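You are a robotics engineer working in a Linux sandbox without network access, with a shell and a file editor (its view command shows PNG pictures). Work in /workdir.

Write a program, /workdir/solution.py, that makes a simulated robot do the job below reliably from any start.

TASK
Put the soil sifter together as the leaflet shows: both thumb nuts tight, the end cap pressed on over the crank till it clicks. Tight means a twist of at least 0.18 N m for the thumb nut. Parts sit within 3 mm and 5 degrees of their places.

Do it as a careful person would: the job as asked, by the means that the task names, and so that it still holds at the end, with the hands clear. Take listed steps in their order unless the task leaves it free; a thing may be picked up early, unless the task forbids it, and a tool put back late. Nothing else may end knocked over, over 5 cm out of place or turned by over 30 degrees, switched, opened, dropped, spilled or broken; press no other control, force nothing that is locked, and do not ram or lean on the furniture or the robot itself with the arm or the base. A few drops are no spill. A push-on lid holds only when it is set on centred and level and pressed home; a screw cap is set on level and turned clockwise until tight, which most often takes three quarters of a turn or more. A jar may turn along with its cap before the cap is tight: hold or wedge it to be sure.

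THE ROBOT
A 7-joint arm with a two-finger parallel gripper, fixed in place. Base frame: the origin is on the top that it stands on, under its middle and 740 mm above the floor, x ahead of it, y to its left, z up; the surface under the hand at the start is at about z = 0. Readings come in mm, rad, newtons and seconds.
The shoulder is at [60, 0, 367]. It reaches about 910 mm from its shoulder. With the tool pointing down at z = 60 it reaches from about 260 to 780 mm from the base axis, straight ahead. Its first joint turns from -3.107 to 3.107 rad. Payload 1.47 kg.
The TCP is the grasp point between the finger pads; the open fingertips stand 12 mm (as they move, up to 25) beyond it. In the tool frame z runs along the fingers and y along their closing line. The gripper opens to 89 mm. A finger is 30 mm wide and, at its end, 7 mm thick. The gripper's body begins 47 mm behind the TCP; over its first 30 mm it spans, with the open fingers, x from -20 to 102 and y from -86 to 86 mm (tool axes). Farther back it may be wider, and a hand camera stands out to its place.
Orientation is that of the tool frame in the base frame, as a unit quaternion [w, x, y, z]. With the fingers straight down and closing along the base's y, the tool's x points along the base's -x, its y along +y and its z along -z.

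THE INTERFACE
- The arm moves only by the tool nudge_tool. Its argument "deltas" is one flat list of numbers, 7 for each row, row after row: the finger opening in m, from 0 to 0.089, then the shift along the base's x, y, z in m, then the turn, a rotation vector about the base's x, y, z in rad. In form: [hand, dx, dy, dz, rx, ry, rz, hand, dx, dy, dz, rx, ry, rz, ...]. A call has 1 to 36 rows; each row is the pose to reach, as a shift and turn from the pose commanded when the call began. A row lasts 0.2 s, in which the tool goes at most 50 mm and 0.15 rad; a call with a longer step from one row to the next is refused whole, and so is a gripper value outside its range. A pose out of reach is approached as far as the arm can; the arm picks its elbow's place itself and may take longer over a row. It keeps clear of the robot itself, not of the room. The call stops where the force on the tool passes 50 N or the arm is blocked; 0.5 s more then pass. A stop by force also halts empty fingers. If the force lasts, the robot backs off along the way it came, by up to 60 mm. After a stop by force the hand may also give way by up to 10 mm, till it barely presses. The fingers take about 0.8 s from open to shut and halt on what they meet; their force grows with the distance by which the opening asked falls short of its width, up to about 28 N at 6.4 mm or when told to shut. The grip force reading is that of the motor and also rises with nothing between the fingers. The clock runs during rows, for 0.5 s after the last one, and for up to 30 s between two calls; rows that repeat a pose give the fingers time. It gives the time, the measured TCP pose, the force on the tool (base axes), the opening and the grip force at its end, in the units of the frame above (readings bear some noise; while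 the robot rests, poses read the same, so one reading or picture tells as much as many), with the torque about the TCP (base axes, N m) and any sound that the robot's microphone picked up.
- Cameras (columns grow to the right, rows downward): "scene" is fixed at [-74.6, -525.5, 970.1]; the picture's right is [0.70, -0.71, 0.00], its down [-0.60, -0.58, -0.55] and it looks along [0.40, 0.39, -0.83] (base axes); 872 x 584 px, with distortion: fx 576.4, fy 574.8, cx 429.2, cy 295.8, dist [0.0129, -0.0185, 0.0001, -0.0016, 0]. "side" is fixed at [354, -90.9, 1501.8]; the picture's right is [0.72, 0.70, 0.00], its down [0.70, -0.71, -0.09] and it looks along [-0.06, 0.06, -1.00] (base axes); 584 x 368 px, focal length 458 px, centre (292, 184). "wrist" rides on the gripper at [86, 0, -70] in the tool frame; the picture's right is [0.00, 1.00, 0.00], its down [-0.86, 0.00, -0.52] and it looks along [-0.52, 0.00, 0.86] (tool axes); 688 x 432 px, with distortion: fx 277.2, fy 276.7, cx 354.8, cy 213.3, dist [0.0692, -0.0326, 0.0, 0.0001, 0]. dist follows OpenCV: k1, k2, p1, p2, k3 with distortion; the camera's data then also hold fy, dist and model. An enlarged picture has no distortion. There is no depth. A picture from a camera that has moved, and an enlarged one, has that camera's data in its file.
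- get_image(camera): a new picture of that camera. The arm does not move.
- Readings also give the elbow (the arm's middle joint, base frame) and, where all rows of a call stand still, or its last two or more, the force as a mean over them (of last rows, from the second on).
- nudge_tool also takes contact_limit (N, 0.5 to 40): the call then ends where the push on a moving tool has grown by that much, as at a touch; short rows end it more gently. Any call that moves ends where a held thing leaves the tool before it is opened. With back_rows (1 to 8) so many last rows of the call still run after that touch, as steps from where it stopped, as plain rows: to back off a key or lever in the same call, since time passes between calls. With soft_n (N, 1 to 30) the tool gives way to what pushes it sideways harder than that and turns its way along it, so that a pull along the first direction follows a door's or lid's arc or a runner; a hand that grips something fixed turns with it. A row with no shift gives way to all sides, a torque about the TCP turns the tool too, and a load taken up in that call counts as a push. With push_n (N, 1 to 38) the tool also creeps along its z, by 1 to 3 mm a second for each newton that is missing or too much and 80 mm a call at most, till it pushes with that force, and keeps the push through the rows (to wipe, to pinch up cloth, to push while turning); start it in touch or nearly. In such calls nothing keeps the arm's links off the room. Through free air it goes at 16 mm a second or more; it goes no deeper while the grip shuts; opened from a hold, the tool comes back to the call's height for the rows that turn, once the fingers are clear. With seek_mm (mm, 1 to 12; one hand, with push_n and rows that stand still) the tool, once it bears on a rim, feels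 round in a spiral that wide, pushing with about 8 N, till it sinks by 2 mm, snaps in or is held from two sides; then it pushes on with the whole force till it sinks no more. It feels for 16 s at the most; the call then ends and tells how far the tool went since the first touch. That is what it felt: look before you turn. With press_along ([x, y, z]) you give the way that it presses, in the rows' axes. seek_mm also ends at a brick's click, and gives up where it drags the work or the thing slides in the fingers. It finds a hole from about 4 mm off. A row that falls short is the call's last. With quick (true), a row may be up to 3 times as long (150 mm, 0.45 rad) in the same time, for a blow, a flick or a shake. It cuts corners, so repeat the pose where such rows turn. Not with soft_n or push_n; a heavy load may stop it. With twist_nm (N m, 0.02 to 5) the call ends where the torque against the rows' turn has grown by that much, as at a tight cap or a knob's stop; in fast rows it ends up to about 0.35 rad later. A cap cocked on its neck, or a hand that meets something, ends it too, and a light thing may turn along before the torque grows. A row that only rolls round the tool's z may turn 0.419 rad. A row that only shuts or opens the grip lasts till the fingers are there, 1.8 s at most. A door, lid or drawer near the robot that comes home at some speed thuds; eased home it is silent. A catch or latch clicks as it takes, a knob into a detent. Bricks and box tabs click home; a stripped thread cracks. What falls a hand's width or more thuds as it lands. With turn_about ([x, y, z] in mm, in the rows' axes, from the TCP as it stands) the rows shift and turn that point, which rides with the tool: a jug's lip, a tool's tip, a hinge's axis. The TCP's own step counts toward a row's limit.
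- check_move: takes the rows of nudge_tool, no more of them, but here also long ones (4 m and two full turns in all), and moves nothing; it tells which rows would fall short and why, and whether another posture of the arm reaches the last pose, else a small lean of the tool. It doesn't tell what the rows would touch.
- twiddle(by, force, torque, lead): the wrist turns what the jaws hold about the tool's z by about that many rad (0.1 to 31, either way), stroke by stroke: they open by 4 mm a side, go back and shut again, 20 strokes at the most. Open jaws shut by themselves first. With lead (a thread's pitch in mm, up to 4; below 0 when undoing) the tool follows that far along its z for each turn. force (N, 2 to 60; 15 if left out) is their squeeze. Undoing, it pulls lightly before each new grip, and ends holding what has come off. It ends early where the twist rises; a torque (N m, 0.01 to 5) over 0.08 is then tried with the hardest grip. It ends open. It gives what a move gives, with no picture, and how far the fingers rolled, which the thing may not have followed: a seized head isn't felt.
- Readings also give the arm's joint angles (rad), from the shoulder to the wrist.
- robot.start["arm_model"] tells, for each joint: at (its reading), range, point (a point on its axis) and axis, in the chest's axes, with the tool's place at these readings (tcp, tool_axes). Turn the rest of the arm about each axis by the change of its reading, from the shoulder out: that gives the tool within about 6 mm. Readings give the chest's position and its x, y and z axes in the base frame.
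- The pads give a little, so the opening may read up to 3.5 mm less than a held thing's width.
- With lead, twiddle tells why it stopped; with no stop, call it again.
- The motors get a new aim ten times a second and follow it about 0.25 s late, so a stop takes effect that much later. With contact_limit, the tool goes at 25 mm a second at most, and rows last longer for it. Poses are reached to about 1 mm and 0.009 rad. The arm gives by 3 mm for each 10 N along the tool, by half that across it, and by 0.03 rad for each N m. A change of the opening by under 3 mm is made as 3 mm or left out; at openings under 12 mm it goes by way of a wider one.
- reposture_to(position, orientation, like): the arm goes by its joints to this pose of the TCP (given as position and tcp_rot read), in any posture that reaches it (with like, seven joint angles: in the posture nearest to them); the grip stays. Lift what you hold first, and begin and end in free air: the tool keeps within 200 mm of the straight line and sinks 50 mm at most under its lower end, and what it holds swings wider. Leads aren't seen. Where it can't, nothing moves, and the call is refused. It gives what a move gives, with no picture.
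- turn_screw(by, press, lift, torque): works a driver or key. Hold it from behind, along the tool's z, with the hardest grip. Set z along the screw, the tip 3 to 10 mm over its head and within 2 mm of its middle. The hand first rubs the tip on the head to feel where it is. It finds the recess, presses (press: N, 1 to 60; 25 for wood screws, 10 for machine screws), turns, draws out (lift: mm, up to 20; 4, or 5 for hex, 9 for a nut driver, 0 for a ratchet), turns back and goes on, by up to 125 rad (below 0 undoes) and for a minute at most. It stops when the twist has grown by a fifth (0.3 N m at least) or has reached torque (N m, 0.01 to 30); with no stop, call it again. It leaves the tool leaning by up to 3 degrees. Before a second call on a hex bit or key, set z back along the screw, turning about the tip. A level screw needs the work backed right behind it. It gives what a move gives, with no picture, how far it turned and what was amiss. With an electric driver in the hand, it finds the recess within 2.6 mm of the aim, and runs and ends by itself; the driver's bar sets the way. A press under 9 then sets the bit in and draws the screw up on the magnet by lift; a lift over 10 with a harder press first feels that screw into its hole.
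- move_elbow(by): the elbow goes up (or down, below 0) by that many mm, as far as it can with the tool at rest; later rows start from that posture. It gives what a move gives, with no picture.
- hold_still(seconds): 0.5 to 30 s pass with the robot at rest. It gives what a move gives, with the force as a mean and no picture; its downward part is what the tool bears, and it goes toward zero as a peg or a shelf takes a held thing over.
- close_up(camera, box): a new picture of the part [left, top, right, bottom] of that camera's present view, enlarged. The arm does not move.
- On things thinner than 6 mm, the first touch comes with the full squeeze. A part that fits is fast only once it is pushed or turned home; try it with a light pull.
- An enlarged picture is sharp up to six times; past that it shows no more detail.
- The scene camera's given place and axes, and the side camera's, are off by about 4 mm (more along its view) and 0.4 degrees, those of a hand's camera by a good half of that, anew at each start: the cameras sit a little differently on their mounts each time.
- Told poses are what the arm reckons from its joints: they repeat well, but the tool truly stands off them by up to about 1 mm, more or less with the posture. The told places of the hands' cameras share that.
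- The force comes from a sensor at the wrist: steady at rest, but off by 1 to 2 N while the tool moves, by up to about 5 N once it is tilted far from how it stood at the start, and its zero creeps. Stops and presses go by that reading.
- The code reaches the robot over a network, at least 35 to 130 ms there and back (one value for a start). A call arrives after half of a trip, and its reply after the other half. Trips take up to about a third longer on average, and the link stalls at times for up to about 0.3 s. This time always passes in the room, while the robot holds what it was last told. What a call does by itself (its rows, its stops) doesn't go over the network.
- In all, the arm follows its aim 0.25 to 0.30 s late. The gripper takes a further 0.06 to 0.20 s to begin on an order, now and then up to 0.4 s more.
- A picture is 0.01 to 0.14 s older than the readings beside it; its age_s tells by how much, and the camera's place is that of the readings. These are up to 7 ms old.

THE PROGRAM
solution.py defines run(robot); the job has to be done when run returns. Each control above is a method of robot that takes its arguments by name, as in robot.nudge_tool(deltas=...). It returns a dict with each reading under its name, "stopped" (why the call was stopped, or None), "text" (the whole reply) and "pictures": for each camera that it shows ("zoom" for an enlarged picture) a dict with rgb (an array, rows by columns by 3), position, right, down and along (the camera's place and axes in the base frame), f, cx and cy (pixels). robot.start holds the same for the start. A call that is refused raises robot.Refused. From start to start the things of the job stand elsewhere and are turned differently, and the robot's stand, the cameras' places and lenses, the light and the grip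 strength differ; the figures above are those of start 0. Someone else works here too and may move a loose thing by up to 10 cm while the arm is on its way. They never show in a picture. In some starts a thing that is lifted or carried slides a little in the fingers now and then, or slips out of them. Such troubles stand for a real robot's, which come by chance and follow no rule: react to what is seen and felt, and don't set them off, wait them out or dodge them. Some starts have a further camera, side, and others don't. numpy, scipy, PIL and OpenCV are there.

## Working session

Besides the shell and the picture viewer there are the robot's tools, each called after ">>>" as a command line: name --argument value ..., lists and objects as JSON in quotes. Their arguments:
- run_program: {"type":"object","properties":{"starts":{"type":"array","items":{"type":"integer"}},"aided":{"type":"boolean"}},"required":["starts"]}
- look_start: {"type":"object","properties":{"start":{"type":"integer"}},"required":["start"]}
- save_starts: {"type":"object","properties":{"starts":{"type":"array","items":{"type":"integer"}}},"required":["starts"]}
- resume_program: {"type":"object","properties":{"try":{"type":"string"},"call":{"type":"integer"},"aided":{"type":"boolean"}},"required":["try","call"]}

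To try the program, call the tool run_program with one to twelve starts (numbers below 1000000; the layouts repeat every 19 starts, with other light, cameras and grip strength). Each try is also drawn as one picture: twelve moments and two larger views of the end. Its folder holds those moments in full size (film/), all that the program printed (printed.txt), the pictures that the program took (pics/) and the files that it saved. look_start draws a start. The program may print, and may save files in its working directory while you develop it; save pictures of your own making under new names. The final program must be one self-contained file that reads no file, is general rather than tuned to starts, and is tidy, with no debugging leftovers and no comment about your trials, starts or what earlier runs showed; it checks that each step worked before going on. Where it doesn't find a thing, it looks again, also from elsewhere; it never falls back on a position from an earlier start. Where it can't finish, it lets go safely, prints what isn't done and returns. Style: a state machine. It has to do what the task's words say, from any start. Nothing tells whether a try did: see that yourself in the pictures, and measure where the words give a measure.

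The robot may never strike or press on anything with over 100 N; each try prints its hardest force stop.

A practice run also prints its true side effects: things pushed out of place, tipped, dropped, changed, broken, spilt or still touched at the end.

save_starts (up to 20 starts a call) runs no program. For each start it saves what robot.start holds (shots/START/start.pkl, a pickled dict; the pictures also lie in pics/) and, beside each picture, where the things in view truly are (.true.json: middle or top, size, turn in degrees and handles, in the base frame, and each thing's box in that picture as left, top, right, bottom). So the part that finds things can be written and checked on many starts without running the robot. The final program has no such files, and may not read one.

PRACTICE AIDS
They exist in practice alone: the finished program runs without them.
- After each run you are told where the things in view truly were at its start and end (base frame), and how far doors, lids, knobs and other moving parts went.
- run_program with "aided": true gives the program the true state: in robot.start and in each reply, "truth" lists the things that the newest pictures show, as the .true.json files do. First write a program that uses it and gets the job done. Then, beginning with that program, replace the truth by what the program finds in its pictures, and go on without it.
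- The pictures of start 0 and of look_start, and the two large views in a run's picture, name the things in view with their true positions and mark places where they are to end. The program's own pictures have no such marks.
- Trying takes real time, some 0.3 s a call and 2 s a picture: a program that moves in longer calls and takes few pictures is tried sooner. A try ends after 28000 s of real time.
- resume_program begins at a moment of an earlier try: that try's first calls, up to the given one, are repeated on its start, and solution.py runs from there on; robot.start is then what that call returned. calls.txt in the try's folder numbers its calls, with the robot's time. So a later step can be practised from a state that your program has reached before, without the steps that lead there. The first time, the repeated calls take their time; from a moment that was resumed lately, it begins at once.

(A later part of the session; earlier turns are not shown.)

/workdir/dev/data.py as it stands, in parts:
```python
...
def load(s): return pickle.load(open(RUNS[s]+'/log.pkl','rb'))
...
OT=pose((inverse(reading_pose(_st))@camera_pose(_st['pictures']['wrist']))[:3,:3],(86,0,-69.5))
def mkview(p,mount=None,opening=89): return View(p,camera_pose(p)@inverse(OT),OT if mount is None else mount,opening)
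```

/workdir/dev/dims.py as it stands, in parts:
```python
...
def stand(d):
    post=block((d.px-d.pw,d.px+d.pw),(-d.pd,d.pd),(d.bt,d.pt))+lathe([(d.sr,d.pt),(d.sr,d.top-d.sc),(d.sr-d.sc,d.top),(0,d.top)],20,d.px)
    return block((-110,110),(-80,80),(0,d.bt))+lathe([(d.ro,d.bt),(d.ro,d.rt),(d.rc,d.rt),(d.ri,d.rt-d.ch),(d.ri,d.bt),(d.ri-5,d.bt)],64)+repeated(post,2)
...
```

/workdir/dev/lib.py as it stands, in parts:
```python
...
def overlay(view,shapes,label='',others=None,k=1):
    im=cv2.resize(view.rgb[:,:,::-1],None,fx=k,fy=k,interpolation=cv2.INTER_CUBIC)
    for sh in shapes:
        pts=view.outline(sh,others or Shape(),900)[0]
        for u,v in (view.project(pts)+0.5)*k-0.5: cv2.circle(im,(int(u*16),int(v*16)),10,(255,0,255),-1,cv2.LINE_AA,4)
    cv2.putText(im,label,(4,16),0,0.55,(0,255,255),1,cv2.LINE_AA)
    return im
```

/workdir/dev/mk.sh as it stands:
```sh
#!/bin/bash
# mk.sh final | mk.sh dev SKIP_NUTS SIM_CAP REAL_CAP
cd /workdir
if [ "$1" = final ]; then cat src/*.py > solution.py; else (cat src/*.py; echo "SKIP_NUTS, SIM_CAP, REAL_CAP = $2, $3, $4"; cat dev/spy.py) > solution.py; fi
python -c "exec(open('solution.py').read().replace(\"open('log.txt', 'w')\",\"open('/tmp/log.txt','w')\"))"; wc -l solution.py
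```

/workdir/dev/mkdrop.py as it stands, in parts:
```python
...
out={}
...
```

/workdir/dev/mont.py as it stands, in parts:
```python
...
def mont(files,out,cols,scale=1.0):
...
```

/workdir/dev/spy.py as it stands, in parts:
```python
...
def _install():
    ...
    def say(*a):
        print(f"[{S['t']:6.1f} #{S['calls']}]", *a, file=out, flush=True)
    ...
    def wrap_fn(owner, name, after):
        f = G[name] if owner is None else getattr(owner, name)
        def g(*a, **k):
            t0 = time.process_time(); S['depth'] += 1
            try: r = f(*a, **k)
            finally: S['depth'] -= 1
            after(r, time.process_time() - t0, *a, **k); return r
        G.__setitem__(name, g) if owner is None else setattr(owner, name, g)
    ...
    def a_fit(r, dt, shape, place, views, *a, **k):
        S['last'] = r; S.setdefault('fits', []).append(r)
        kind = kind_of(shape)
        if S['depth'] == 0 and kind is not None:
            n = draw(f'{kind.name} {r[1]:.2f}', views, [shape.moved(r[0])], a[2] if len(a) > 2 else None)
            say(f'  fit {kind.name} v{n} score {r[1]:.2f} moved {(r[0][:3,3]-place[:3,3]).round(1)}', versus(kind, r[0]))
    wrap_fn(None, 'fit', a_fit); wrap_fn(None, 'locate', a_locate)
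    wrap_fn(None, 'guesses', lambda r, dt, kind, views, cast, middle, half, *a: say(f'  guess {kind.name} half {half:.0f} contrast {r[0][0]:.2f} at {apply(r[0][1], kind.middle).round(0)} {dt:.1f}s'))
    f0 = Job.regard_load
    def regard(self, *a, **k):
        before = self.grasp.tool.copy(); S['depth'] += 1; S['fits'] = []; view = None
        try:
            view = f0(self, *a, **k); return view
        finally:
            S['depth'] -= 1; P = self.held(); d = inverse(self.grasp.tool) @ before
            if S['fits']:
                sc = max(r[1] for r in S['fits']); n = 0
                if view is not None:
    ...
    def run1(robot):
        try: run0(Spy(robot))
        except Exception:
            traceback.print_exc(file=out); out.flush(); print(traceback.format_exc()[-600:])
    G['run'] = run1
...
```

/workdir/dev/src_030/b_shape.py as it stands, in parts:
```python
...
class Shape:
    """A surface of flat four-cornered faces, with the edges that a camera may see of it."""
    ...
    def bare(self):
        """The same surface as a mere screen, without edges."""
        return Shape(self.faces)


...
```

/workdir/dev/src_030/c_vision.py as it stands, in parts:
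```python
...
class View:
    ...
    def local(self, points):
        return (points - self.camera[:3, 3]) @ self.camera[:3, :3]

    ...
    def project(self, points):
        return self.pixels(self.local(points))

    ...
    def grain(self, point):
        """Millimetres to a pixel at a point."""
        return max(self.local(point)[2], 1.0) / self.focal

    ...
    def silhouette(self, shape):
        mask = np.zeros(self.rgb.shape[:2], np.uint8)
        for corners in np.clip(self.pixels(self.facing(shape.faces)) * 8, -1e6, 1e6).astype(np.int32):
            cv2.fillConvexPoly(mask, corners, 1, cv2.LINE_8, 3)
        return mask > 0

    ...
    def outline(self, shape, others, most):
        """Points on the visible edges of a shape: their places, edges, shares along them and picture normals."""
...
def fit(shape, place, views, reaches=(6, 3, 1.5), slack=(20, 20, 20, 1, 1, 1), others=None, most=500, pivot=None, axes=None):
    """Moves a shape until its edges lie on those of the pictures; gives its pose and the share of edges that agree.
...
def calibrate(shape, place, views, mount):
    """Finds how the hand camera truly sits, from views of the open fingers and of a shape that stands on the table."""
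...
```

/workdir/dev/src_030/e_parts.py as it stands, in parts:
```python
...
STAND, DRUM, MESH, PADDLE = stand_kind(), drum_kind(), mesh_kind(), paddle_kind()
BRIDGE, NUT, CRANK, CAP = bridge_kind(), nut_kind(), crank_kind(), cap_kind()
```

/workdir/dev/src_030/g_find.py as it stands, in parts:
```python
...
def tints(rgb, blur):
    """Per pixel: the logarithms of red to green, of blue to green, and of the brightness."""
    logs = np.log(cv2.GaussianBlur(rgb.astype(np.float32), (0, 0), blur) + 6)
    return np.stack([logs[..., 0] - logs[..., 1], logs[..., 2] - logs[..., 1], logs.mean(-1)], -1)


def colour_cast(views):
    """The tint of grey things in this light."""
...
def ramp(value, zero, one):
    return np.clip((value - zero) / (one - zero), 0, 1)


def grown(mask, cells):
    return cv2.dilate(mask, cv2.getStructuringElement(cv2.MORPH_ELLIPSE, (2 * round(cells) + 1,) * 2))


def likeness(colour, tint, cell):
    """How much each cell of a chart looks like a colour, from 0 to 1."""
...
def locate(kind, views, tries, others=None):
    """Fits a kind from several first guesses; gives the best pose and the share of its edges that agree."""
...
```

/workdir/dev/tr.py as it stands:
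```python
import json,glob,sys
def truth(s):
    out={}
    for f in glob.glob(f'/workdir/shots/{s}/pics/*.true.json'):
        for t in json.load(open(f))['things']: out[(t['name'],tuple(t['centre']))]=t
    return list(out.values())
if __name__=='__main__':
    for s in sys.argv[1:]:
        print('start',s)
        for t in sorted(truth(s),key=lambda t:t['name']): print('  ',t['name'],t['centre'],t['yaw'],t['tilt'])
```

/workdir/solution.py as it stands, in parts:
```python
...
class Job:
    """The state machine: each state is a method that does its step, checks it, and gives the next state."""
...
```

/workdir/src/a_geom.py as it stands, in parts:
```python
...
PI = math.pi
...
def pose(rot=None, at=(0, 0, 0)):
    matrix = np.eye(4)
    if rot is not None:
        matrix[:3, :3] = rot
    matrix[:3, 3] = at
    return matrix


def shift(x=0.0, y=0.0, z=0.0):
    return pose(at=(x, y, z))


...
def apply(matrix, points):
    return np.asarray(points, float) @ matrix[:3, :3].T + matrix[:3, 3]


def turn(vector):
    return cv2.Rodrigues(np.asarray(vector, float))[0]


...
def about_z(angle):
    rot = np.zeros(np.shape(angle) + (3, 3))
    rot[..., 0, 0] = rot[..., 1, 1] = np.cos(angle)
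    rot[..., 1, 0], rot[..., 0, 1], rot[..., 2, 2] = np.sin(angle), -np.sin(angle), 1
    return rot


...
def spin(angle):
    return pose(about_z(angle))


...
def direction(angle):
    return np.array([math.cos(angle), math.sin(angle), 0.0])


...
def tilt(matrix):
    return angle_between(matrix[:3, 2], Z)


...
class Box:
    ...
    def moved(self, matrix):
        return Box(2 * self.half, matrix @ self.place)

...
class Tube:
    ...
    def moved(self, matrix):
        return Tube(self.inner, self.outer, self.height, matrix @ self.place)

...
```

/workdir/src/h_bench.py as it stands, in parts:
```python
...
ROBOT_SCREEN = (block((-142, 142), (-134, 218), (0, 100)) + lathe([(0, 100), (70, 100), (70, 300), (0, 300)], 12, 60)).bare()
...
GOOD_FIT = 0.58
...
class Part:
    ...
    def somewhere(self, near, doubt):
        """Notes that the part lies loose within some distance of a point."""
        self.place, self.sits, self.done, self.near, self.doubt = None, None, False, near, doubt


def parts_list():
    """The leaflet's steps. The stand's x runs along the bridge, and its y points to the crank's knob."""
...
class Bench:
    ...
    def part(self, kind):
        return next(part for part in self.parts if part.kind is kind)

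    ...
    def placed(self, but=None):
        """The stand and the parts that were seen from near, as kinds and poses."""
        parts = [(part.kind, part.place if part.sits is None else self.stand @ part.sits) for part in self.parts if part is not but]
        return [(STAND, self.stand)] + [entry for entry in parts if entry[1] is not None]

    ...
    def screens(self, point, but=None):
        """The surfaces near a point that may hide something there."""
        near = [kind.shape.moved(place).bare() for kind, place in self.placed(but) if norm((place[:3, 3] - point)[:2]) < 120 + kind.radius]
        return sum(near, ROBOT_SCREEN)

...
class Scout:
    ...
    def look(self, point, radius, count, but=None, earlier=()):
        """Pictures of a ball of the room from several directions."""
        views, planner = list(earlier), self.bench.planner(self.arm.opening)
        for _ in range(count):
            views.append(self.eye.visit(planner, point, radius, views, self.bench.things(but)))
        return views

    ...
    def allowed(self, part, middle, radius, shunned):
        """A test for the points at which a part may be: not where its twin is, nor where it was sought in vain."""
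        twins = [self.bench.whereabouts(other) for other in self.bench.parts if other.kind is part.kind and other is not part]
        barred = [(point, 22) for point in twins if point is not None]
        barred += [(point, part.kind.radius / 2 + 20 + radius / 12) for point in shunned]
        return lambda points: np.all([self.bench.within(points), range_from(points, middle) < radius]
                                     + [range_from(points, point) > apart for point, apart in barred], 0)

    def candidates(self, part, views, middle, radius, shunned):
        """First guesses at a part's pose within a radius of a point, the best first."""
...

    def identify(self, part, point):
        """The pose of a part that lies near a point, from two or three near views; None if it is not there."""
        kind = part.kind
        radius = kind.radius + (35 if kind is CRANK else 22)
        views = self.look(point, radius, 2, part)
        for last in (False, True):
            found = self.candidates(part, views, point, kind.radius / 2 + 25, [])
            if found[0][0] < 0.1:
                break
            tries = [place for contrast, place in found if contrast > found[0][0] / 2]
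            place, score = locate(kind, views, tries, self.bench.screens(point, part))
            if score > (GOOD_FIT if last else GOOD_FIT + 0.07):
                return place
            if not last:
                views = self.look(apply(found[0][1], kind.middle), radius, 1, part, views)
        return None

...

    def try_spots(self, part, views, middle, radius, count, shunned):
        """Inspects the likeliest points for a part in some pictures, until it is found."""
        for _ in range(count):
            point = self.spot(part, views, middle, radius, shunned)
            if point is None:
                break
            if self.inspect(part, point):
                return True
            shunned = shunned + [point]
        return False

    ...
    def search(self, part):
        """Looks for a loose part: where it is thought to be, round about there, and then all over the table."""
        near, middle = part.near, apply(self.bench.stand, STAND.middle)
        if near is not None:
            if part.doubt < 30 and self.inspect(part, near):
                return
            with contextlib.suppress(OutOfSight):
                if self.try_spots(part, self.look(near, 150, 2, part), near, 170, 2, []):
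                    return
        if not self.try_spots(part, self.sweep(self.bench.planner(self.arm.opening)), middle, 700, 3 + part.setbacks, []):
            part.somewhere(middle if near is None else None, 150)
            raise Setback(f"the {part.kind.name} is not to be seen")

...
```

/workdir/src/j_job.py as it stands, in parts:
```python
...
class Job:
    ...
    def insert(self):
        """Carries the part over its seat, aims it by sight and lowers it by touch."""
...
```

View /tmp/m.png

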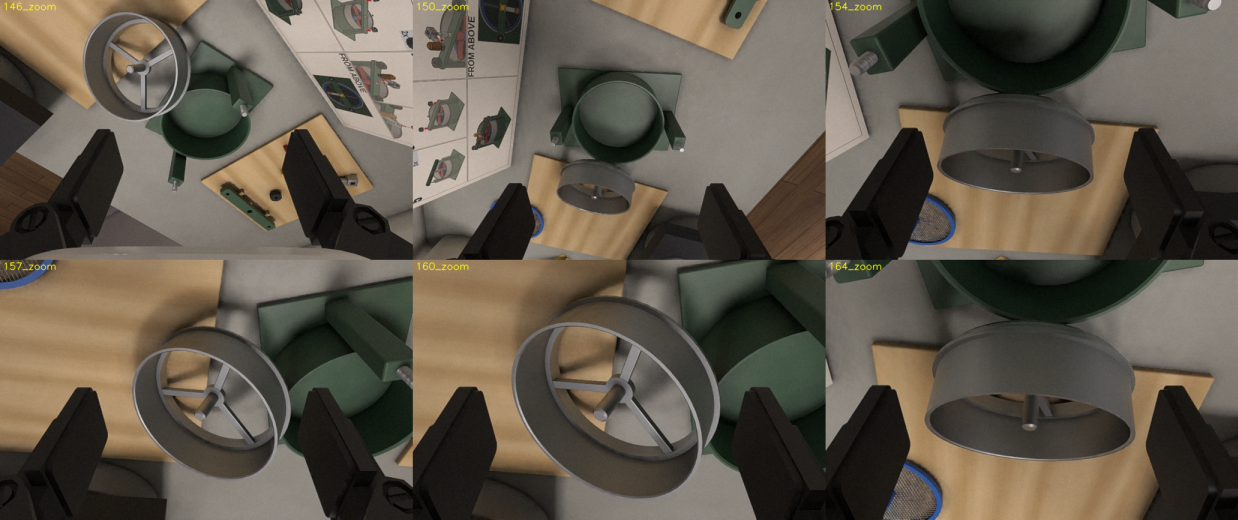

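```bash
cd /workdir && cat dev/lib.py | head -20; cat src/b_shape.py | head -60; sed -n 40,185p src/a_geom.py | grep -n "^def \|^class \|\"\"\"" ; for s in 102 113 127 104 126; do echo == $s; grep -n "DROPPED" -A9 runs/029_start$s/log.txt | cut -c1-150 | grep -v "RECOVER\|SETBACK"; done
```

```text
import glob,pickle,sys,os,json,time
sys.path.insert(0,'/workdir/dev')
from mont import mont
for _f in sorted(glob.glob('/workdir/src/*.py')): exec(compile(open(_f).read(),_f,'exec'))
np.set_printoptions(precision=2,suppress=True,linewidth=200)
def overlay(view,shapes,label='',others=None,k=1):
    im=cv2.resize(view.rgb[:,:,::-1],None,fx=k,fy=k,interpolation=cv2.INTER_CUBIC)
    for sh in shapes:
        pts=view.outline(sh,others or Shape(),900)[0]
        for u,v in (view.project(pts)+0.5)*k-0.5: cv2.circle(im,(int(u*16),int(v*16)),10,(255,0,255),-1,cv2.LINE_AA,4)
    cv2.putText(im,label,(4,16),0,0.55,(0,255,255),1,cv2.LINE_AA)
    return im


# ---------------------------------------------------------------- shapes

class Shape:
    """A surface of flat four-cornered faces, with the edges that a camera may see of it."""

    def __init__(self, faces=(), edges=(), sides=(), creased=()):
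        self.faces = np.reshape(faces, (-1, 4, 3)).astype(float)
        self.edges = np.reshape(edges, (-1, 2, 3)).astype(float)
        self.sides = np.reshape(sides, (-1, 2, 3)).astype(float)
        self.creased = np.array(creased, bool).ravel()

    def __add__(self, other):
        return Shape(*(np.concatenate([getattr(self, k), getattr(other, k)]) for k in ("faces", "edges", "sides", "creased")))

    def moved(self, matrix):
        return Shape(apply(matrix, self.faces), apply(matrix, self.edges), self.sides @ matrix[:3, :3].T, self.creased)

    def bare(self):
        """The same surface as a mere screen, without edges."""
        return Shape(self.faces)


def normals(faces):
    out = np.cross(faces[..., 2, :] - faces[..., 0, :], faces[..., 3, :] - faces[..., 1, :])
    return out / np.maximum(np.linalg.norm(out, axis=-1, keepdims=True), 1e-12)


def loft(rings):
    """The surface through rings of points; each runs anticlockwise, and they rise on the outer side."""
    rings = np.asarray(rings, float)
    onward = np.roll(rings, -1, 1)
    faces = np.stack([rings[:-1], onward[:-1], onward[1:], rings[1:]], 2)
    out = normals(faces)
    edges = np.concatenate([np.stack([rings[1:-1], onward[1:-1]], 2), np.stack([rings[:-1], rings[1:]], 2)])
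    sides = np.concatenate([np.stack([out[:-1], out[1:]], 2), np.stack([np.roll(out, 1, 1), out], 2)])
    return Shape(faces, edges, sides, (sides[..., 0, :] * sides[..., 1, :]).sum(-1) < 0.85)


def circle(radius, count=32):
    angles = np.arange(count) * 2 * PI / count
    return radius * np.c_[np.cos(angles), np.sin(angles)]


def at_height(outline, z):
    return np.c_[outline, np.full(len(outline), z)]


def lathe(profile, count=32, x=0.0):
    """A turned surface; the profile of (radius, height) runs outward below and inward on top."""
    return loft([at_height(circle(r, count) + (x, 0), z) for r, z in profile])


def prism(outline, low, high):
    outline = np.asarray(outline, float)
    middle = np.tile(outline.mean(0), (len(outline), 1))
    return loft([at_height(middle, low), at_height(outline, low), at_height(outline, high), at_height(middle, high)])


4:def inverse(matrix):
9:def apply(matrix, points):
13:def turn(vector):
17:def turn_vector(rot):
21:def about_z(angle):
28:def about_y(angle):
35:def spin(angle):
39:def wrap(angle, period=2 * PI):
43:def norm(vector):
47:def unit(vector):
51:def heading(vector):
55:def direction(angle):
59:def angle_between(a, b):
63:def tilt(matrix):
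67:def swing(a, b):
68:    """The shortest turn that takes direction a to direction b."""
73:def levelled(matrix):
77:def blend(a, b, share):
82:def gap(a, b):
83:    """Distance and angle between two poses."""
87:def reading_pose(reading):
92:class Box:
93:    """A solid for collision checks."""
107:class Tube:
108:    """A hollow or, with no inner radius, a full cylinder for collision checks."""
125:def box(xs, ys, zs):
129:def tube(inner, outer, zs, x=0.0, y=0.0):
133:def clearance(balls, solids, limit=80.0):
134:    """The least gap, up to limit, between balls (x, y, z, radius) and solids, along the last row axis."""
145:def carry(matrix, balls):
146:    """Balls of a frame at one pose of it, or at many."""
== 102
102:[ 366.2 #225] DROPPED bridge
105-[ 367.4 #226] REVIEW bridge q [-0.4 -0.7 -0.   2.8 -0.   1.   1.3] real 589
106-[ 374.9 #233]   fit stand v49 score 0.70/0.69/0.69 n2 moved [-0.5 -0.   0.1] at [ 335.2 -115.8   67.5] yaw 82.9 tilt 0.1 | err [ 0.2  0.2 -0.5] tr
107-[ 374.9 #233] FIND bridge q [ 0.3 -0.1 -0.4  2.2 -0.   1.  -0.4] real 595
108-[ 382.9 #240]   guess bridge half 260 contrast 0.28 at [ 311. -126.    5.] 1.0s
109-[ 391.9 #246]   guess bridge half 170 contrast 0.31 at [259. -64.  26.] 1.6s
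110-[ 391.9 #246]   locate bridge v51 score 0.33 1.3s at [ 318.8 -132.7   -0.5] yaw 9.5 tilt 9.6 | err [  21.8  -20.7 -115.5] true yaw -98.0 tilt 0
111-[ 402.8 #248]   travel True to [220. -82. 224.] 3.1s
== 113
72:[ 288.2 #169] DROPPED paddle
75-[ 289.5 #170] REVIEW paddle q [-0.2 -0.8 -0.2  2.8 -0.2  1.2  0. ] real 492
76-[ 299.6 #177]   fit stand v37 score 0.73/0.73/0.73 n2 moved [0.7 0.1 1.3] at [314.  -58.9  68.6] yaw 164.1 tilt 0.1 | err [0.  0.1 0.6] true yaw -1
77-[ 299.6 #177] FIND paddle q [ 0.  -0.5  0.1  2.1  0.1  1.5 -0.9] real 500
78-[ 308.4 #184]   guess paddle half 245 contrast 0.31 at [345. -82. 171.] 4.4s
79-[ 319.6 #190]   guess paddle half 141 contrast 0.51 at [ 284. -118.   87.] 4.8s
80-[ 319.6 #190]   locate paddle v39 score 0.30 1.1s at [287.4 -68.3  70.9] yaw -164.1 tilt 84.7 | err [-14.6  50.7 -40.1] true yaw -5.0 tilt 65
81-[ 329.2 #193]   guess paddle half 141 contrast 0.41 at [318. -90. 101.] 4.9s
== 127
57:[ 258.4 #141] DROPPED mesh
60-[ 259.8 #142] REVIEW mesh q [-0.7 -0.5  0.1  2.8  0.1  0.9  0.7] real 481
61-[ 267.8 #149]   fit stand v28 score 0.73/0.73/0.73 n2 moved [-0.5  0.6  0. ] at [ 313.6 -163.8   67.6] yaw 89.3 tilt 0.1 | err [-0.4  0.2 -0.4] tru
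62-[ 267.8 #149] FIND mesh q [-0.7 -0.1  0.3  2.2  0.   1.  -0.5] real 486
63-[ 275.9 #156]   guess mesh half 241 contrast 0.27 at [ 295. -192.  138.] 0.3s
64-[ 282.4 #162]   guess mesh half 132 contrast 0.17 at [ 294. -181.  138.] 0.3s
65-[ 282.4 #162]   locate mesh v30 score 0.27 0.7s at [ 296.  -176.1  138.5] yaw -3.9 tilt 1.8 | err [-10.  -18.1  20.5] true yaw -30.0 tilt 10
66-[ 287.3 #165]   guess mesh half 132 contrast 0.14 at [ 299. -167.   85.] 0.5s
== 104
110:[ 374.9 #227] DROPPED thumb nut
113-[ 376.3 #228] REVIEW thumb nut q [-0.1 -0.6  0.3  2.8  0.2  0.9  0.1] real 616
114-[ 384.3 #235]   fit stand v56 score 0.71/0.72/0.71 n2 moved [ 0.4 -0.2  0.8] at [340.3  81.   68.6] yaw 157.8 tilt 0.2 | err [-0.7  0.   0.6] true
115-[ 384.3 #235] FIND thumb nut q [-0.2 -0.3  0.   2.5  0.   1.   0.9] real 622
116-[ 392.8 #242]   guess thumb nut half 213 contrast 0.61 at [243. 124.  73.] 8.6s
117-[ 416.1 #250]   guess thumb nut half 77 contrast 0.25 at [272. 123.  90.] 3.5s
118-[ 416.1 #250]   locate thumb nut v58 score 0.32 2.2s at [275.9 126.1  79.2] yaw 168.0 tilt 51.3 | err [-56.1 100.1  -2.8] true yaw -127.0 tilt 0
119-[ 432.3 #253]   travel True to [280. 149. 210.] 3.7s
== 126
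181:[ 709.4 #438] DROPPED thumb nut
184-[ 710.7 #439] REVIEW thumb nut q [ 1.4 -0.4 -1.5  2.3  2.6 -1.  -0.4] real 1112
185-[ 723.1 #442]   travel True to [ 321. -239.  294.] 5.6s
186-[ 728.0 #447]   fit stand v81 score 0.78/0.77/0.76 n2 moved [0.4 0.6 0.6] at [333.  -75.6  68.1] yaw -29.7 tilt 0.2 | err [1.  0.4 0.1] true yaw 1
187-[ 728.0 #447] FIND thumb nut q [-0.2 -0.1  0.2  2.3  0.   1.  -0.5] real 1135
188-[ 736.3 #454]   guess thumb nut half 213 contrast 0.41 at [327. -76. 143.] 7.7s
189-[ 753.6 #460]   guess thumb nut half 77 contrast 0.43 at [294. -69.  73.] 2.9s
190-[ 753.6 #460]   locate thumb nut v83 score 0.57 1.3s at [294.1 -65.9  53.2] yaw 94.8 tilt 77.9 | err [-40.9  58.1 -28.8] true yaw -43.0 tilt 0
```

```bash
cd /workdir && cat >> src/g_find.py <<'E'


class EdgeMap:
    """For each of some directions: how near each pixel of a view lies to an edge of a colour that no known shape explains."""

    BINS = 8

    def __init__(self, view, cast, colour, known, point, blur):
        self.view, grain = view, view.grain(point)
        down, right = np.gradient(view.tone, axis=(0, 1))
        double = ((right + 1j * down) ** 2).sum(-1)
        slope = np.sqrt(np.abs(double))
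        spent = view.silhouette(view.hand).astype(np.uint8)
        spent[tuple(view.project(view.outline(known, Shape(), 4000)[0]).astype(int).T[::-1])] = 1
        tinted = likeness(colour, tints(view.rgb, 1.0) - cast, grain).astype(np.float32)
        strength = ramp(slope, 0.008, 0.04) * (1 - grown(spent, max(3.0, 1.5 / grain))) * grown(tinted, 2 / grain)
        self.maps = []
        for angle in np.arange(self.BINS) * 2 * PI / self.BINS:
            along = (strength * ramp(np.cos(np.angle(double) - angle), 0.5, 0.9)).astype(np.float32)
            near = cv2.GaussianBlur(grown(cv2.GaussianBlur(along, (0, 0), 1.0), 0.6 * blur / grain), (0, 0), 0.5 * blur / grain)
            self.maps.append(near - 0.7 * cv2.GaussianBlur(near, (0, 0), 3 * blur / grain))
        self.maps = np.pad(self.maps, ((0, 0), (1, 1), (1, 1)))

    def votes(self, shape, shifts):
        """How well the edges of a shape agree with the picture at each of many shifts."""
        view = self.view
        points, _, _, across = view.outline(shape, Shape(), 70)
        bins = np.round(np.arctan2(across[:, 1], across[:, 0]) * self.BINS / PI).astype(int) % self.BINS
        pixels = view.pixels((view.local(points) + (shifts @ view.camera[:3, :3])[:, None]).astype(np.float32))
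        u, v = np.moveaxis(np.clip(pixels + 1.5, 0, view.size + 1).astype(int), -1, 0)
        return self.maps[bins, v, u].sum(1) / (len(points) + 8)


def tumbled_guesses(kind, views, cast, middle, known, allowed):
    """First guesses for a part that has fallen near a point and may lean on something, the best first."""
    step, found = float(np.clip(kind.radius / 4, 5, 11)), []
    maps = [EdgeMap(view, cast, kind.colour, known, middle, 0.6 * step) for view in views]
    ticks = np.arange(-9, 10) * step
    spots = np.array(list(itertools.product(middle[0] + ticks, middle[1] + ticks, np.arange(8, 150, step))))
    spots = spots[allowed(spots)]
    for lean in np.arange(0, kind.steepest, 0.25):
        for side in np.linspace(0, 2 * PI, 1 + int(24 * math.sin(lean)), endpoint=False):
            for angle in np.arange(0, 2 * PI / kind.folds, 16 / kind.radius) if 0 < kind.folds < 3 else (0,):
                turned = pose(turn(lean * direction(side))) @ spin(angle) @ shift(*-kind.middle)
                above = spots[spots[:, 2] + apply(turned, kind.corners)[:, 2].min() > -step / 2]
                shape = kind.shape.moved(shift(*middle) @ turned)
                votes = sum(edges.votes(shape, above - middle) for edges in maps)
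                found.append((float(votes.max()), shift(*above[votes.argmax()]) @ turned))
    return sorted(found, key=lambda guess: -guess[0])
E
cat > dev/t33.py <<'E'
import sys; sys.path.insert(0,'dev')
from data import *
from t19 import mkbench
for k,v in ((DRUM,1.8),(MESH,1.3),(PADDLE,1.8),(BRIDGE,0.8),(CRANK,3.1),(NUT,3.1),(CAP,3.1)): k.steepest=v
CASES={'206':('035_start206',126,DRUM,(312,-316,-163),0,(300,-180)),'102':('029_start102',225,BRIDGE,(335.2,-115.8,82.9),3,None),
 '113':('029_start113',169,PADDLE,(314,-58.9,164.1),2,None),'127':('029_start127',141,MESH,(313.6,-163.8,89.3),1,None),
 '104':('029_start104',227,NUT,(340.3,81,157.8),4,None),'126':('029_start126',438,NUT,(333,-75.6,-29.7),4,None)}
def pic(f):
    p={k:np.array(v) if isinstance(v,list) else v for k,v in json.load(open(f[:-3]+'json')).items()}; p['rgb']=cv2.imread(f)[:,:,::-1].copy(); return p
def case(name):
    run,call,kind,st,seated,near=CASES[name]; d='runs/'+run
    ups=[int(l.split()[0]) for l in open(d+'/calls.txt') if 'close_up' in l]; fs=sorted(glob.glob(d+'/pics/*_zoom.png'),key=lambda f:int(os.path.basename(f).split('_')[0]))
    first=[mkview(pic(f)) for f in fs[:9]]; stand=pose(about_z(math.radians(st[2])),(st[0],st[1],0))
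    cast=colour_cast(first[:6]); stand0,mount=calibrate(STAND.shape,stand,first,OT)
    i=sum(u<=call for u in ups)+(-3 if name=='206' else 0)
    views=[mkview(pic(f),mount) for f in fs[i:i+4]][1:]
    known=STAND.shape.moved(stand)
    for p in parts_list()[:seated]:
        pl=stand@p.seat
        pl=max((fit(p.kind.shape,pl@spin(a),views,(3,1.5),(2,2,.5,.02,.02,.3),known) for a in (0,1,2)),key=lambda r:r[1])[0]; known=known+p.kind.shape.moved(pl)
    mid=np.r_[near,60] if near else stand[:3,3]+(10,15,80)
    return kind,views,cast,mid,known
if __name__=='__main__':
    ims=[]
    for name in sys.argv[1:]:
        kind,views,cast,mid,known=case(name); t0=time.time()
        g=tumbled_guesses(kind,views,cast,mid,known,lambda p:np.ones(len(p),bool)); t1=time.time()
        print(name,kind.name,len(g),f'{t1-t0:.1f}s',[(round(c,2),apply(P,kind.middle).round().tolist(),round(math.degrees(tilt(P)))) for c,P in g[:4]])
        tries=[P@spin(a) for _,P in g[:12] for a in ((0,0.7,1.4) if kind is DRUM else (0,))]
        P,s=locate(kind,views,tries,known.bare()); print('  ->',round(s,2),apply(P,kind.middle).round(1),round(math.degrees(tilt(P))),f'{time.time()-t1:.1f}s')
        ims+=[overlay(v,[kind.shape.moved(P)],f'{name} {s:.2f}',known.bare()) for v in views]
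    mont(ims,'/tmp/m.png',3,0.55)
E
python dev/t33.py 206 102 113 127
```

```text
206 drum 128 3.0s [(1.02, [311.0, -169.0, 63.0], 29), (0.66, [300.0, -169.0, 52.0], 29), (0.62, [300.0, -169.0, 52.0], 14), (0.6, [300.0, -180.0, 52.0], 14)]
  -> 0.66 [ 306.5 -167.8   61.3] 26 1.3s
102 bridge 792 30.9s [(1.25, [290.0, -112.0, 107.0], 43), (1.21, [290.0, -112.0, 107.0], 0), (1.17, [290.0, -112.0, 107.0], 29), (1.05, [290.0, -112.0, 107.0], 14)]
  -> 0.86 [ 297.2 -112.1  114.5] 1 1.1s
113 paddle 2048 88.9s [(0.87, [302.0, -121.0, 118.0], 57), (0.86, [302.0, -121.0, 107.0], 72), (0.8, [302.0, -121.0, 107.0], 72), (0.8, [302.0, -121.0, 107.0], 57)]
  -> 0.61 [ 302.1 -119.3  111.2] 65 1.2s
127 mesh 80 4.9s [(1.39, [302.0, -160.0, 118.0], 14), (1.25, [302.0, -160.0, 118.0], 0), (1.22, [302.0, -160.0, 118.0], 14), (1.05, [302.0, -160.0, 118.0], 14)]
  -> 0.83 [ 305.6 -157.6  118.4] 10 1.1s
```

View /tmp/m.png

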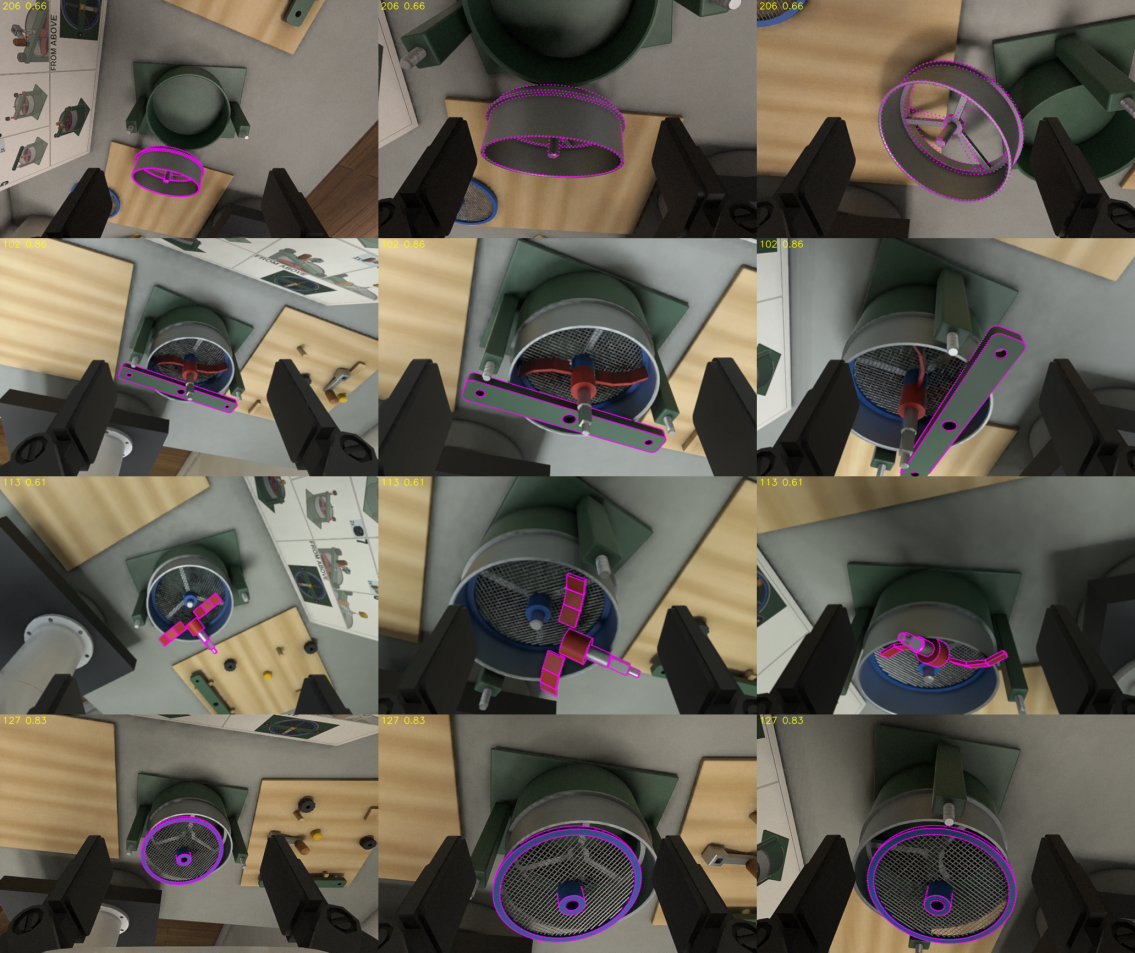

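```bash
cd /workdir && python - <<'E'
p='src/g_find.py'; s=open(p).read()
s=s[:s.index('class EdgeMap:')]+'''class EdgeMap:
    """For each of some directions: how near each pixel of a view lies to an edge that no known shape explains.

    Edges beside the colour of the kind that is sought count most.
    """

    BINS = 8

    def __init__(self, view, cast, kind, known, point, blur):
        self.view, grain = view, view.grain(point)
        down, right = np.gradient(view.tone, axis=(0, 1))
        doubled = ((right + 1j * down) ** 2).sum(-1)
        spent = view.silhouette(view.hand).astype(np.uint8)
        spent[tuple(view.project(view.outline(known, Shape(), 4000)[0]).astype(int).T[::-1])] = 1
        tinted = grown(likeness(kind.colour, tints(view.rgb, 1.0) - cast, grain).astype(np.float32), 2 / grain)
        strength = ramp(np.sqrt(np.abs(doubled)), 0.008, 0.04) * (1 - grown(spent, max(3.0, 1.5 / grain))) * (0.25 + 0.75 * tinted)

        def blurred(image, size):
            return cv2.GaussianBlur(image.astype(np.float32), (0, 0), size / grain)

        maps = []
        for angle in np.arange(self.BINS) * 2 * PI / self.BINS:
            along = blurred(strength * ramp(np.cos(np.angle(doubled) - angle), 0.5, 0.9), grain)
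            near = blurred(grown(along, 0.6 * blur / grain), 0.5 * blur)
            maps.append(near - 0.7 * blurred(near, 3 * blur))
        self.maps = np.pad(maps, ((0, 0), (1, 1), (1, 1)))
        self.anything = np.pad(blurred(strength * tinted, 0.4 * kind.radius), 1)

    def cells(self, local):
        return tuple(np.moveaxis(np.clip(self.view.pixels(local) + 1.5, 0, self.view.size + 1).astype(int), -1, 0)[::-1])

    def promise(self, points):
        return self.anything[self.cells(self.view.local(points))]

    def votes(self, shape, shifts):
        """How well the edges of a shape agree with the picture at each of many shifts."""
        points, _, _, across = self.view.outline(shape, Shape(), 70)
        bins = np.round(np.arctan2(across[:, 1], across[:, 0]) * self.BINS / PI).astype(int) % self.BINS
        cells = self.cells(self.view.local(points) + (shifts @ self.view.camera[:3, :3])[:, None])
        return self.maps[(bins, *cells)].sum(1) / (len(points) + 8)


def tumbled_guesses(kind, views, cast, middle, known, allowed):
    """First guesses for a part that has fallen near a point and may lean on something, the best first."""
    step, found = float(np.clip(kind.radius / 4, 4, 11)), []
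    maps = [EdgeMap(view, cast, kind, known, middle, 0.6 * step) for view in views]
    ticks = np.arange(-110, 111, step)
    spots = np.stack(np.meshgrid(middle[0] + ticks, middle[1] + ticks, np.arange(8, 150, step)), -1).reshape(-1, 3)
    spots = spots[allowed(spots)]
    spots = spots[np.argsort(-sum(np.sqrt(edges.promise(spots)) for edges in maps))[:3000]]
    for lean in np.arange(0, 0.7 if kind is BRIDGE else 2.0 if kind.radius > 60 else PI, 0.3):
        for side in np.linspace(0, 2 * PI, 1 + int(20 * math.sin(lean)), endpoint=False):
            for angle in np.arange(0, 2 * PI / kind.folds, 22 / kind.radius) if kind.folds else (0,):
                turned = pose(turn(lean * direction(side))) @ spin(angle) @ shift(*-kind.middle)
                shape = kind.shape.moved(shift(*middle) @ turned)
                sunk = spots[:, 2] + apply(turned, kind.corners)[:, 2].min() < -step / 2
                votes = sum(edges.votes(shape, spots - middle) for edges in maps) - sunk
                found.append((float(votes.max()), shift(*spots[votes.argmax()]) @ turned))
    return sorted(found, key=lambda guess: -guess[0])
'''
open(p,'w').write(s)
E
sed -i 's/tries=.*/tries=[P for _,P in g[:30]]/' dev/t33.py
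sed -i "s/ '104':/ '97':('029_start97',0,CRANK,(289,89,81),6,(190,90)),'112':('029_start112',0,CAP,(309,-111,32),7,None),\n '104':/" dev/t33.py
for s in 97 112; do grep -n "DROPPED" -A14 runs/029_start$s/log.txt | cut -c1-170 | grep "DROPPED\|fit stand\|locate"; done
(python dev/t33.py 206 102 113 127 > /tmp/a.txt; cp /tmp/m.png /tmp/m1.png) & sleep 1; sed 's#/tmp/m.png#/tmp/m2.png#' dev/t33.py > dev/t33b.py; python dev/t33b.py 104 126; wait; cat /tmp/a.txt
```

```text
162:[ 555.5 #329] DROPPED crank
166-[ 564.8 #337]   fit stand v77 score 0.71/0.71/0.71 n2 moved [-0.5  0.9  0.6] at [288.2  88.1  68.2] yaw 82.1 tilt 0.2 | err [-1.8  0.1  0.2] true yaw 82.0 tilt 0
170-[ 595.3 #351]   locate crank v79 score 0.74 2.6s at [149.2  51.   10.5] yaw 30.0 tilt 91.5 | err [-0.8  1.  -0.5] true yaw 29.0 tilt 90
175-[ 612.4 #358]   fit stand v80 score 0.72/0.72/0.72 n2 moved [-0.2  0.5 -0.3] at [288.   88.6  67.9] yaw 82.0 tilt 0.1 | err [-2.   0.6 -0.1] true yaw 82.0 tilt 0
165:[ 534.4 #349] DROPPED end cap
169-[ 544.4 #357]   fit stand v79 score 0.76/0.76/0.75 n2 moved [-0.5  0.4  1.8] at [ 308.7 -109.9   69. ] yaw 32.5 tilt 0.1 | err [-0.3  1.1  1. ] true yaw 32.0 tilt 0
173-[ 568.4 #371]   locate end cap v81 score 0.54 1.8s at [302.6 -93.   69.8] yaw 55.0 tilt 87.0 | err [-12.4  -7.  -13.2] true yaw 103.0 tilt 90
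175-[ 580.3 #375]   locate end cap v84 score 0.58 3.0s at [ 281.1 -116.4   32. ] yaw 88.9 tilt 73.4 | err [-33.9 -30.4 -51. ] true yaw 103.0 tilt 90
104 thumb nut 138 4.0s [(0.45, [299.0, 90.0, 25.0], 120), (0.43, [303.0, 86.0, 29.0], 52), (0.43, [294.0, 94.0, 20.0], 138), (0.43, [299.0, 90.0, 25.0], 52)]
  -> 0.57 [274.  109.5  17.6] 62 1.5s
126 thumb nut 138 4.1s [(0.52, [270.0, -54.0, 50.0], 86), (0.51, [275.0, -58.0, 54.0], 86), (0.5, [275.0, -58.0, 54.0], 103), (0.5, [270.0, -54.0, 50.0], 69)]
  -> 0.55 [267.3 -51.6  48.4] 102 1.6s
206 drum 752 23.0s [(0.75, [311.0, -169.0, 63.0], 34), (0.74, [311.0, -169.0, 63.0], 34), (0.73, [311.0, -169.0, 63.0], 34), (0.71, [311.0, -169.0, 63.0], 34)]
  -> 0.69 [ 306.5 -167.8   61.4] 26 1.6s
102 bridge 304 12.0s [(0.8, [290.0, -134.0, 107.0], 17), (0.79, [279.0, -134.0, 96.0], 0), (0.78, [268.0, -189.0, 96.0], 34), (0.72, [268.0, -189.0, 96.0], 34)]
  -> 0.86 [ 297.1 -112.1  114.5] 1 1.3s
113 paddle 1128 29.2s [(0.78, [302.0, -121.0, 107.0], 69), (0.7, [302.0, -121.0, 118.0], 52), (0.69, [302.0, -121.0, 107.0], 86), (0.67, [302.0, -121.0, 107.0], 86)]
  -> 0.61 [ 302.1 -119.3  111.2] 65 1.2s
127 mesh 94 3.3s [(1.21, [302.0, -160.0, 118.0], 17), (1.2, [302.0, -160.0, 118.0], 0), (1.03, [302.0, -160.0, 118.0], 17), (0.95, [302.0, -160.0, 118.0], 17)]
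  -> 0.84 [ 305.6 -157.6  118.4] 10 1.1s
```

View /tmp/m2.png

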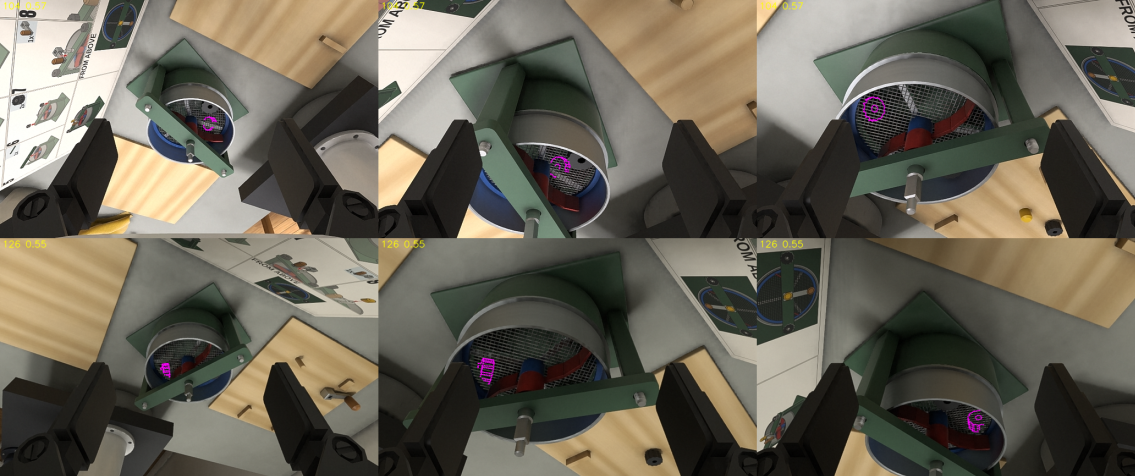

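```bash
cd /workdir && python - <<'E'
p='src/g_find.py'; s=open(p).read()
s=s.replace('''def tumbled_guesses(kind, views, cast, middle, known, allowed):
    """First guesses for a part that has fallen near a point and may lean on something, the best first."""
    step, found = float(np.clip(kind.radius / 4, 4, 11)), []
    maps = [EdgeMap(view, cast, kind, known, middle, 0.6 * step) for view in views]
    ticks = np.arange(-110, 111, step)
''','''def tumbled_guesses(kind, views, cast, middle, known, allowed, step=11.0):
    """First guesses for a large part that has fallen near a point and may lean on something, the best first."""
    maps, found = [EdgeMap(view, cast, kind, known, middle, 0.6 * step) for view in views], []
    ticks = np.arange(-16, 17) * step
''')
s=s.replace("22 / kind.radius) if kind.folds","17 / kind.radius) if kind.folds")
s=s.replace("0.7 if kind is BRIDGE else 2.0 if kind.radius > 60 else PI, 0.3)","0.7 if kind is BRIDGE else 2.2, 0.3)")
open(p,'w').write(s)
p='src/h_bench.py'; s=open(p).read()
old=s[s.index('    def identify(self, part, point):'):s.index('    def try_spots(')]
new='''    def identify(self, part, point, hints):
        """The pose of a part that lies near a point, from two or three near views; None if it is not there."""
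        kind = part.kind
        radius = kind.radius + (35 if kind is CRANK else 22)
        views = self.look(point, radius, 2, part)
        for last in (False, True):
            found = self.candidates(part, views, point, kind.radius / 2 + 25, [])
            tries = list(hints) + [place for contrast, place in found if contrast > found[0][0] / 2 >= 0.05]
            if not tries:
                break
            place, score = locate(kind, views, tries, self.bench.screens(point, part))
            if score > (GOOD_FIT if last else GOOD_FIT + 0.07):
                return place
            if not last:
                views = self.look(apply(tries[0], kind.middle), radius, 1, part, views)
        return None

    def inspect(self, part, point, hints=()):
        """Looks at a point from near, and notes the part's pose if it is there."""
        part.somewhere(point, 15)
        place = None
        with contextlib.suppress(OutOfSight):
            place = self.identify(part, point, hints)
        part.somewhere(None if place is None else apply(place, part.kind.middle), 15)
        part.place = place
        return place is not None

    def try_tumbled(self, part, views, point):
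        """Seeks a large part by its edges alone, in any attitude."""
        bench, kind = self.bench, part.kind
        views = self.look(point, 150, 1, part, views)
        known = sum((other.shape.moved(place) for other, place in bench.placed(part)), ROBOT_SCREEN)
        found = tumbled_guesses(kind, views, self.cast, point, known, bench.within)
        place, score = locate(kind, views, [place for _, place in found[:40]], known.bare())
        return score > 0.45 and self.inspect(part, apply(place, kind.middle), [place])

'''
s=s.replace(old,new)
s=s.replace('''                if self.try_spots(part, self.look(near, 150, 2, part), near, 170, 2, []):
                    return
''','''                views = self.look(near, 150, 2, part)
                if self.try_spots(part, views, near, 170, 2, []) or part.kind.radius > 40 and self.try_tumbled(part, views, near):
                    return
''')
open(p,'w').write(s)
E
sed -i 's/g\[:30\]/g[:40]/; s/(300,-180))/(310,-270))/; s/+(10,15,80)/+(60,-45,20)/; s/029_start97.,0,CRANK,(289,89,81),6,(190,90)/029_start97'"'"',329,CRANK,(288.2,88.1,82.1),4,(250,90)/' dev/t33.py
sed 's#/tmp/m.png#/tmp/m2.png#' dev/t33.py > dev/t33b.py
(python dev/t33.py 206 102 127 > /tmp/a.txt) & python dev/t33b.py 113 97; wait; cat /tmp/a.txt; python -c "
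import sys; sys.path.insert(0,'dev')
from lib import *
print([(k.name,round(k.radius)) for k in (DRUM,MESH,PADDLE,BRIDGE,CRANK,NUT,CAP)])"
```

```text
113 paddle 1680 41.7s [(0.8, [308.0, -115.0, 118.0], 52), (0.74, [308.0, -115.0, 107.0], 69), (0.69, [286.0, -60.0, 85.0], 120), (0.67, [286.0, -60.0, 85.0], 120)]
  -> 0.61 [ 302.1 -119.3  111.2] 65 1.5s
97 crank 2016 53.3s [(0.5, [173.0, 79.0, 41.0], 34), (0.49, [184.0, 79.0, 30.0], 103), (0.49, [173.0, 79.0, 41.0], 34), (0.48, [173.0, 90.0, 52.0], 34)]
  -> 0.29 [187.5  82.   32.9] 92 1.2s
206 drum 1120 20.7s [(0.8, [310.0, -171.0, 63.0], 34), (0.79, [310.0, -171.0, 63.0], 34), (0.78, [310.0, -171.0, 74.0], 34), (0.77, [310.0, -171.0, 63.0], 34)]
  -> 0.69 [ 306.4 -167.8   61.3] 26 1.4s
102 bridge 399 11.5s [(0.89, [285.0, -139.0, 107.0], 17), (0.83, [285.0, -139.0, 107.0], 34), (0.81, [296.0, -139.0, 118.0], 0), (0.77, [296.0, -139.0, 118.0], 17)]
  -> 0.86 [ 297.1 -112.1  114.5] 1 2.0s
127 mesh 112 4.0s [(1.13, [308.0, -154.0, 118.0], 0), (1.1, [308.0, -154.0, 118.0], 17), (0.97, [308.0, -154.0, 118.0], 17), (0.91, [297.0, -154.0, 107.0], 17)]
  -> 0.85 [ 305.5 -157.6  118.4] 10 1.6s
[('drum', 81), ('mesh', 72), ('paddle', 81), ('bridge', 110), ('crank', 47), ('thumb nut', 17), ('end cap', 13)]
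```

```bash
cd /workdir && python - <<'E'
s=open('dev/mkdrop.py').read()
a=s.index('SC={'); b=s.index('out={}')
s=s[:a]+'''SC={9:[('DRUM',(0,100)),('BRIDGE',(0,38))],17:[('DRUM',(10,-85)),('PADDLE',(15,45))],2:[('MESH',(10,14)),('BRIDGE',(20,-30))],4:[('MESH',(0,-75)),('PADDLE',(0,-70))],
    6:[('DRUM',(50,20)),('MESH',(30,30))],7:[('DRUM',(0,-60)),('BRIDGE',(0,-85))],8:[('MESH',(50,0)),('PADDLE',(-30,-20))],12:[('DRUM',(-60,60)),('BRIDGE',(30,5))],
    16:[('DRUM',(0,-120)),('PADDLE',(40,0))],18:[('MESH',(0,95)),('BRIDGE',(0,12))],10:[('DRUM',(12,8)),('PADDLE',(6,5))],13:[('MESH',(-45,-45)),('BRIDGE',(-20,60))]}
'''+s[b:]
open('dev/mkdrop.py','w').write(s)
s=open('dev/spy.py').read()
s=s.replace("""traceback.print_exc(file=out); out.flush(); print(traceback.format_exc()[-600:])""","""traceback.print_exc(file=out); out.flush(); print(traceback.format_exc()[-(600 if 'dev cap' not in traceback.format_exc()[-30:] else 22):])""")
s=s.replace("    f0 = Job.regard_load\n","    wrap_fn(None, 'tumbled_guesses', lambda r, dt, kind, *a: say(f'  tumbled {kind.name} {r[0][0]:.2f} at {apply(r[0][1], kind.middle).round(0)} {dt:.1f}s'))\n    f0 = Job.regard_load\n")
open('dev/spy.py','w').write(s)
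E
dev/mk.sh dev False 1300 3000 && python dev/mkdrop.py && cat >> solution.py <<'E'
_ch=Job.choose
def _stop(self):
    if self.bench.part(BRIDGE).done: print('BRIDGE DONE'); return None
    return _ch(self)
Job.choose=_stop
E
python -c "print([next(n for n in range(240,300) if n%19==l) for l in (9,17,2,4,6,7,8,12,16,18,10,13)])"
```

```text
2390 solution.py
[256, 245, 249, 251, 253, 254, 255, 240, 244, 246, 257, 241]
```

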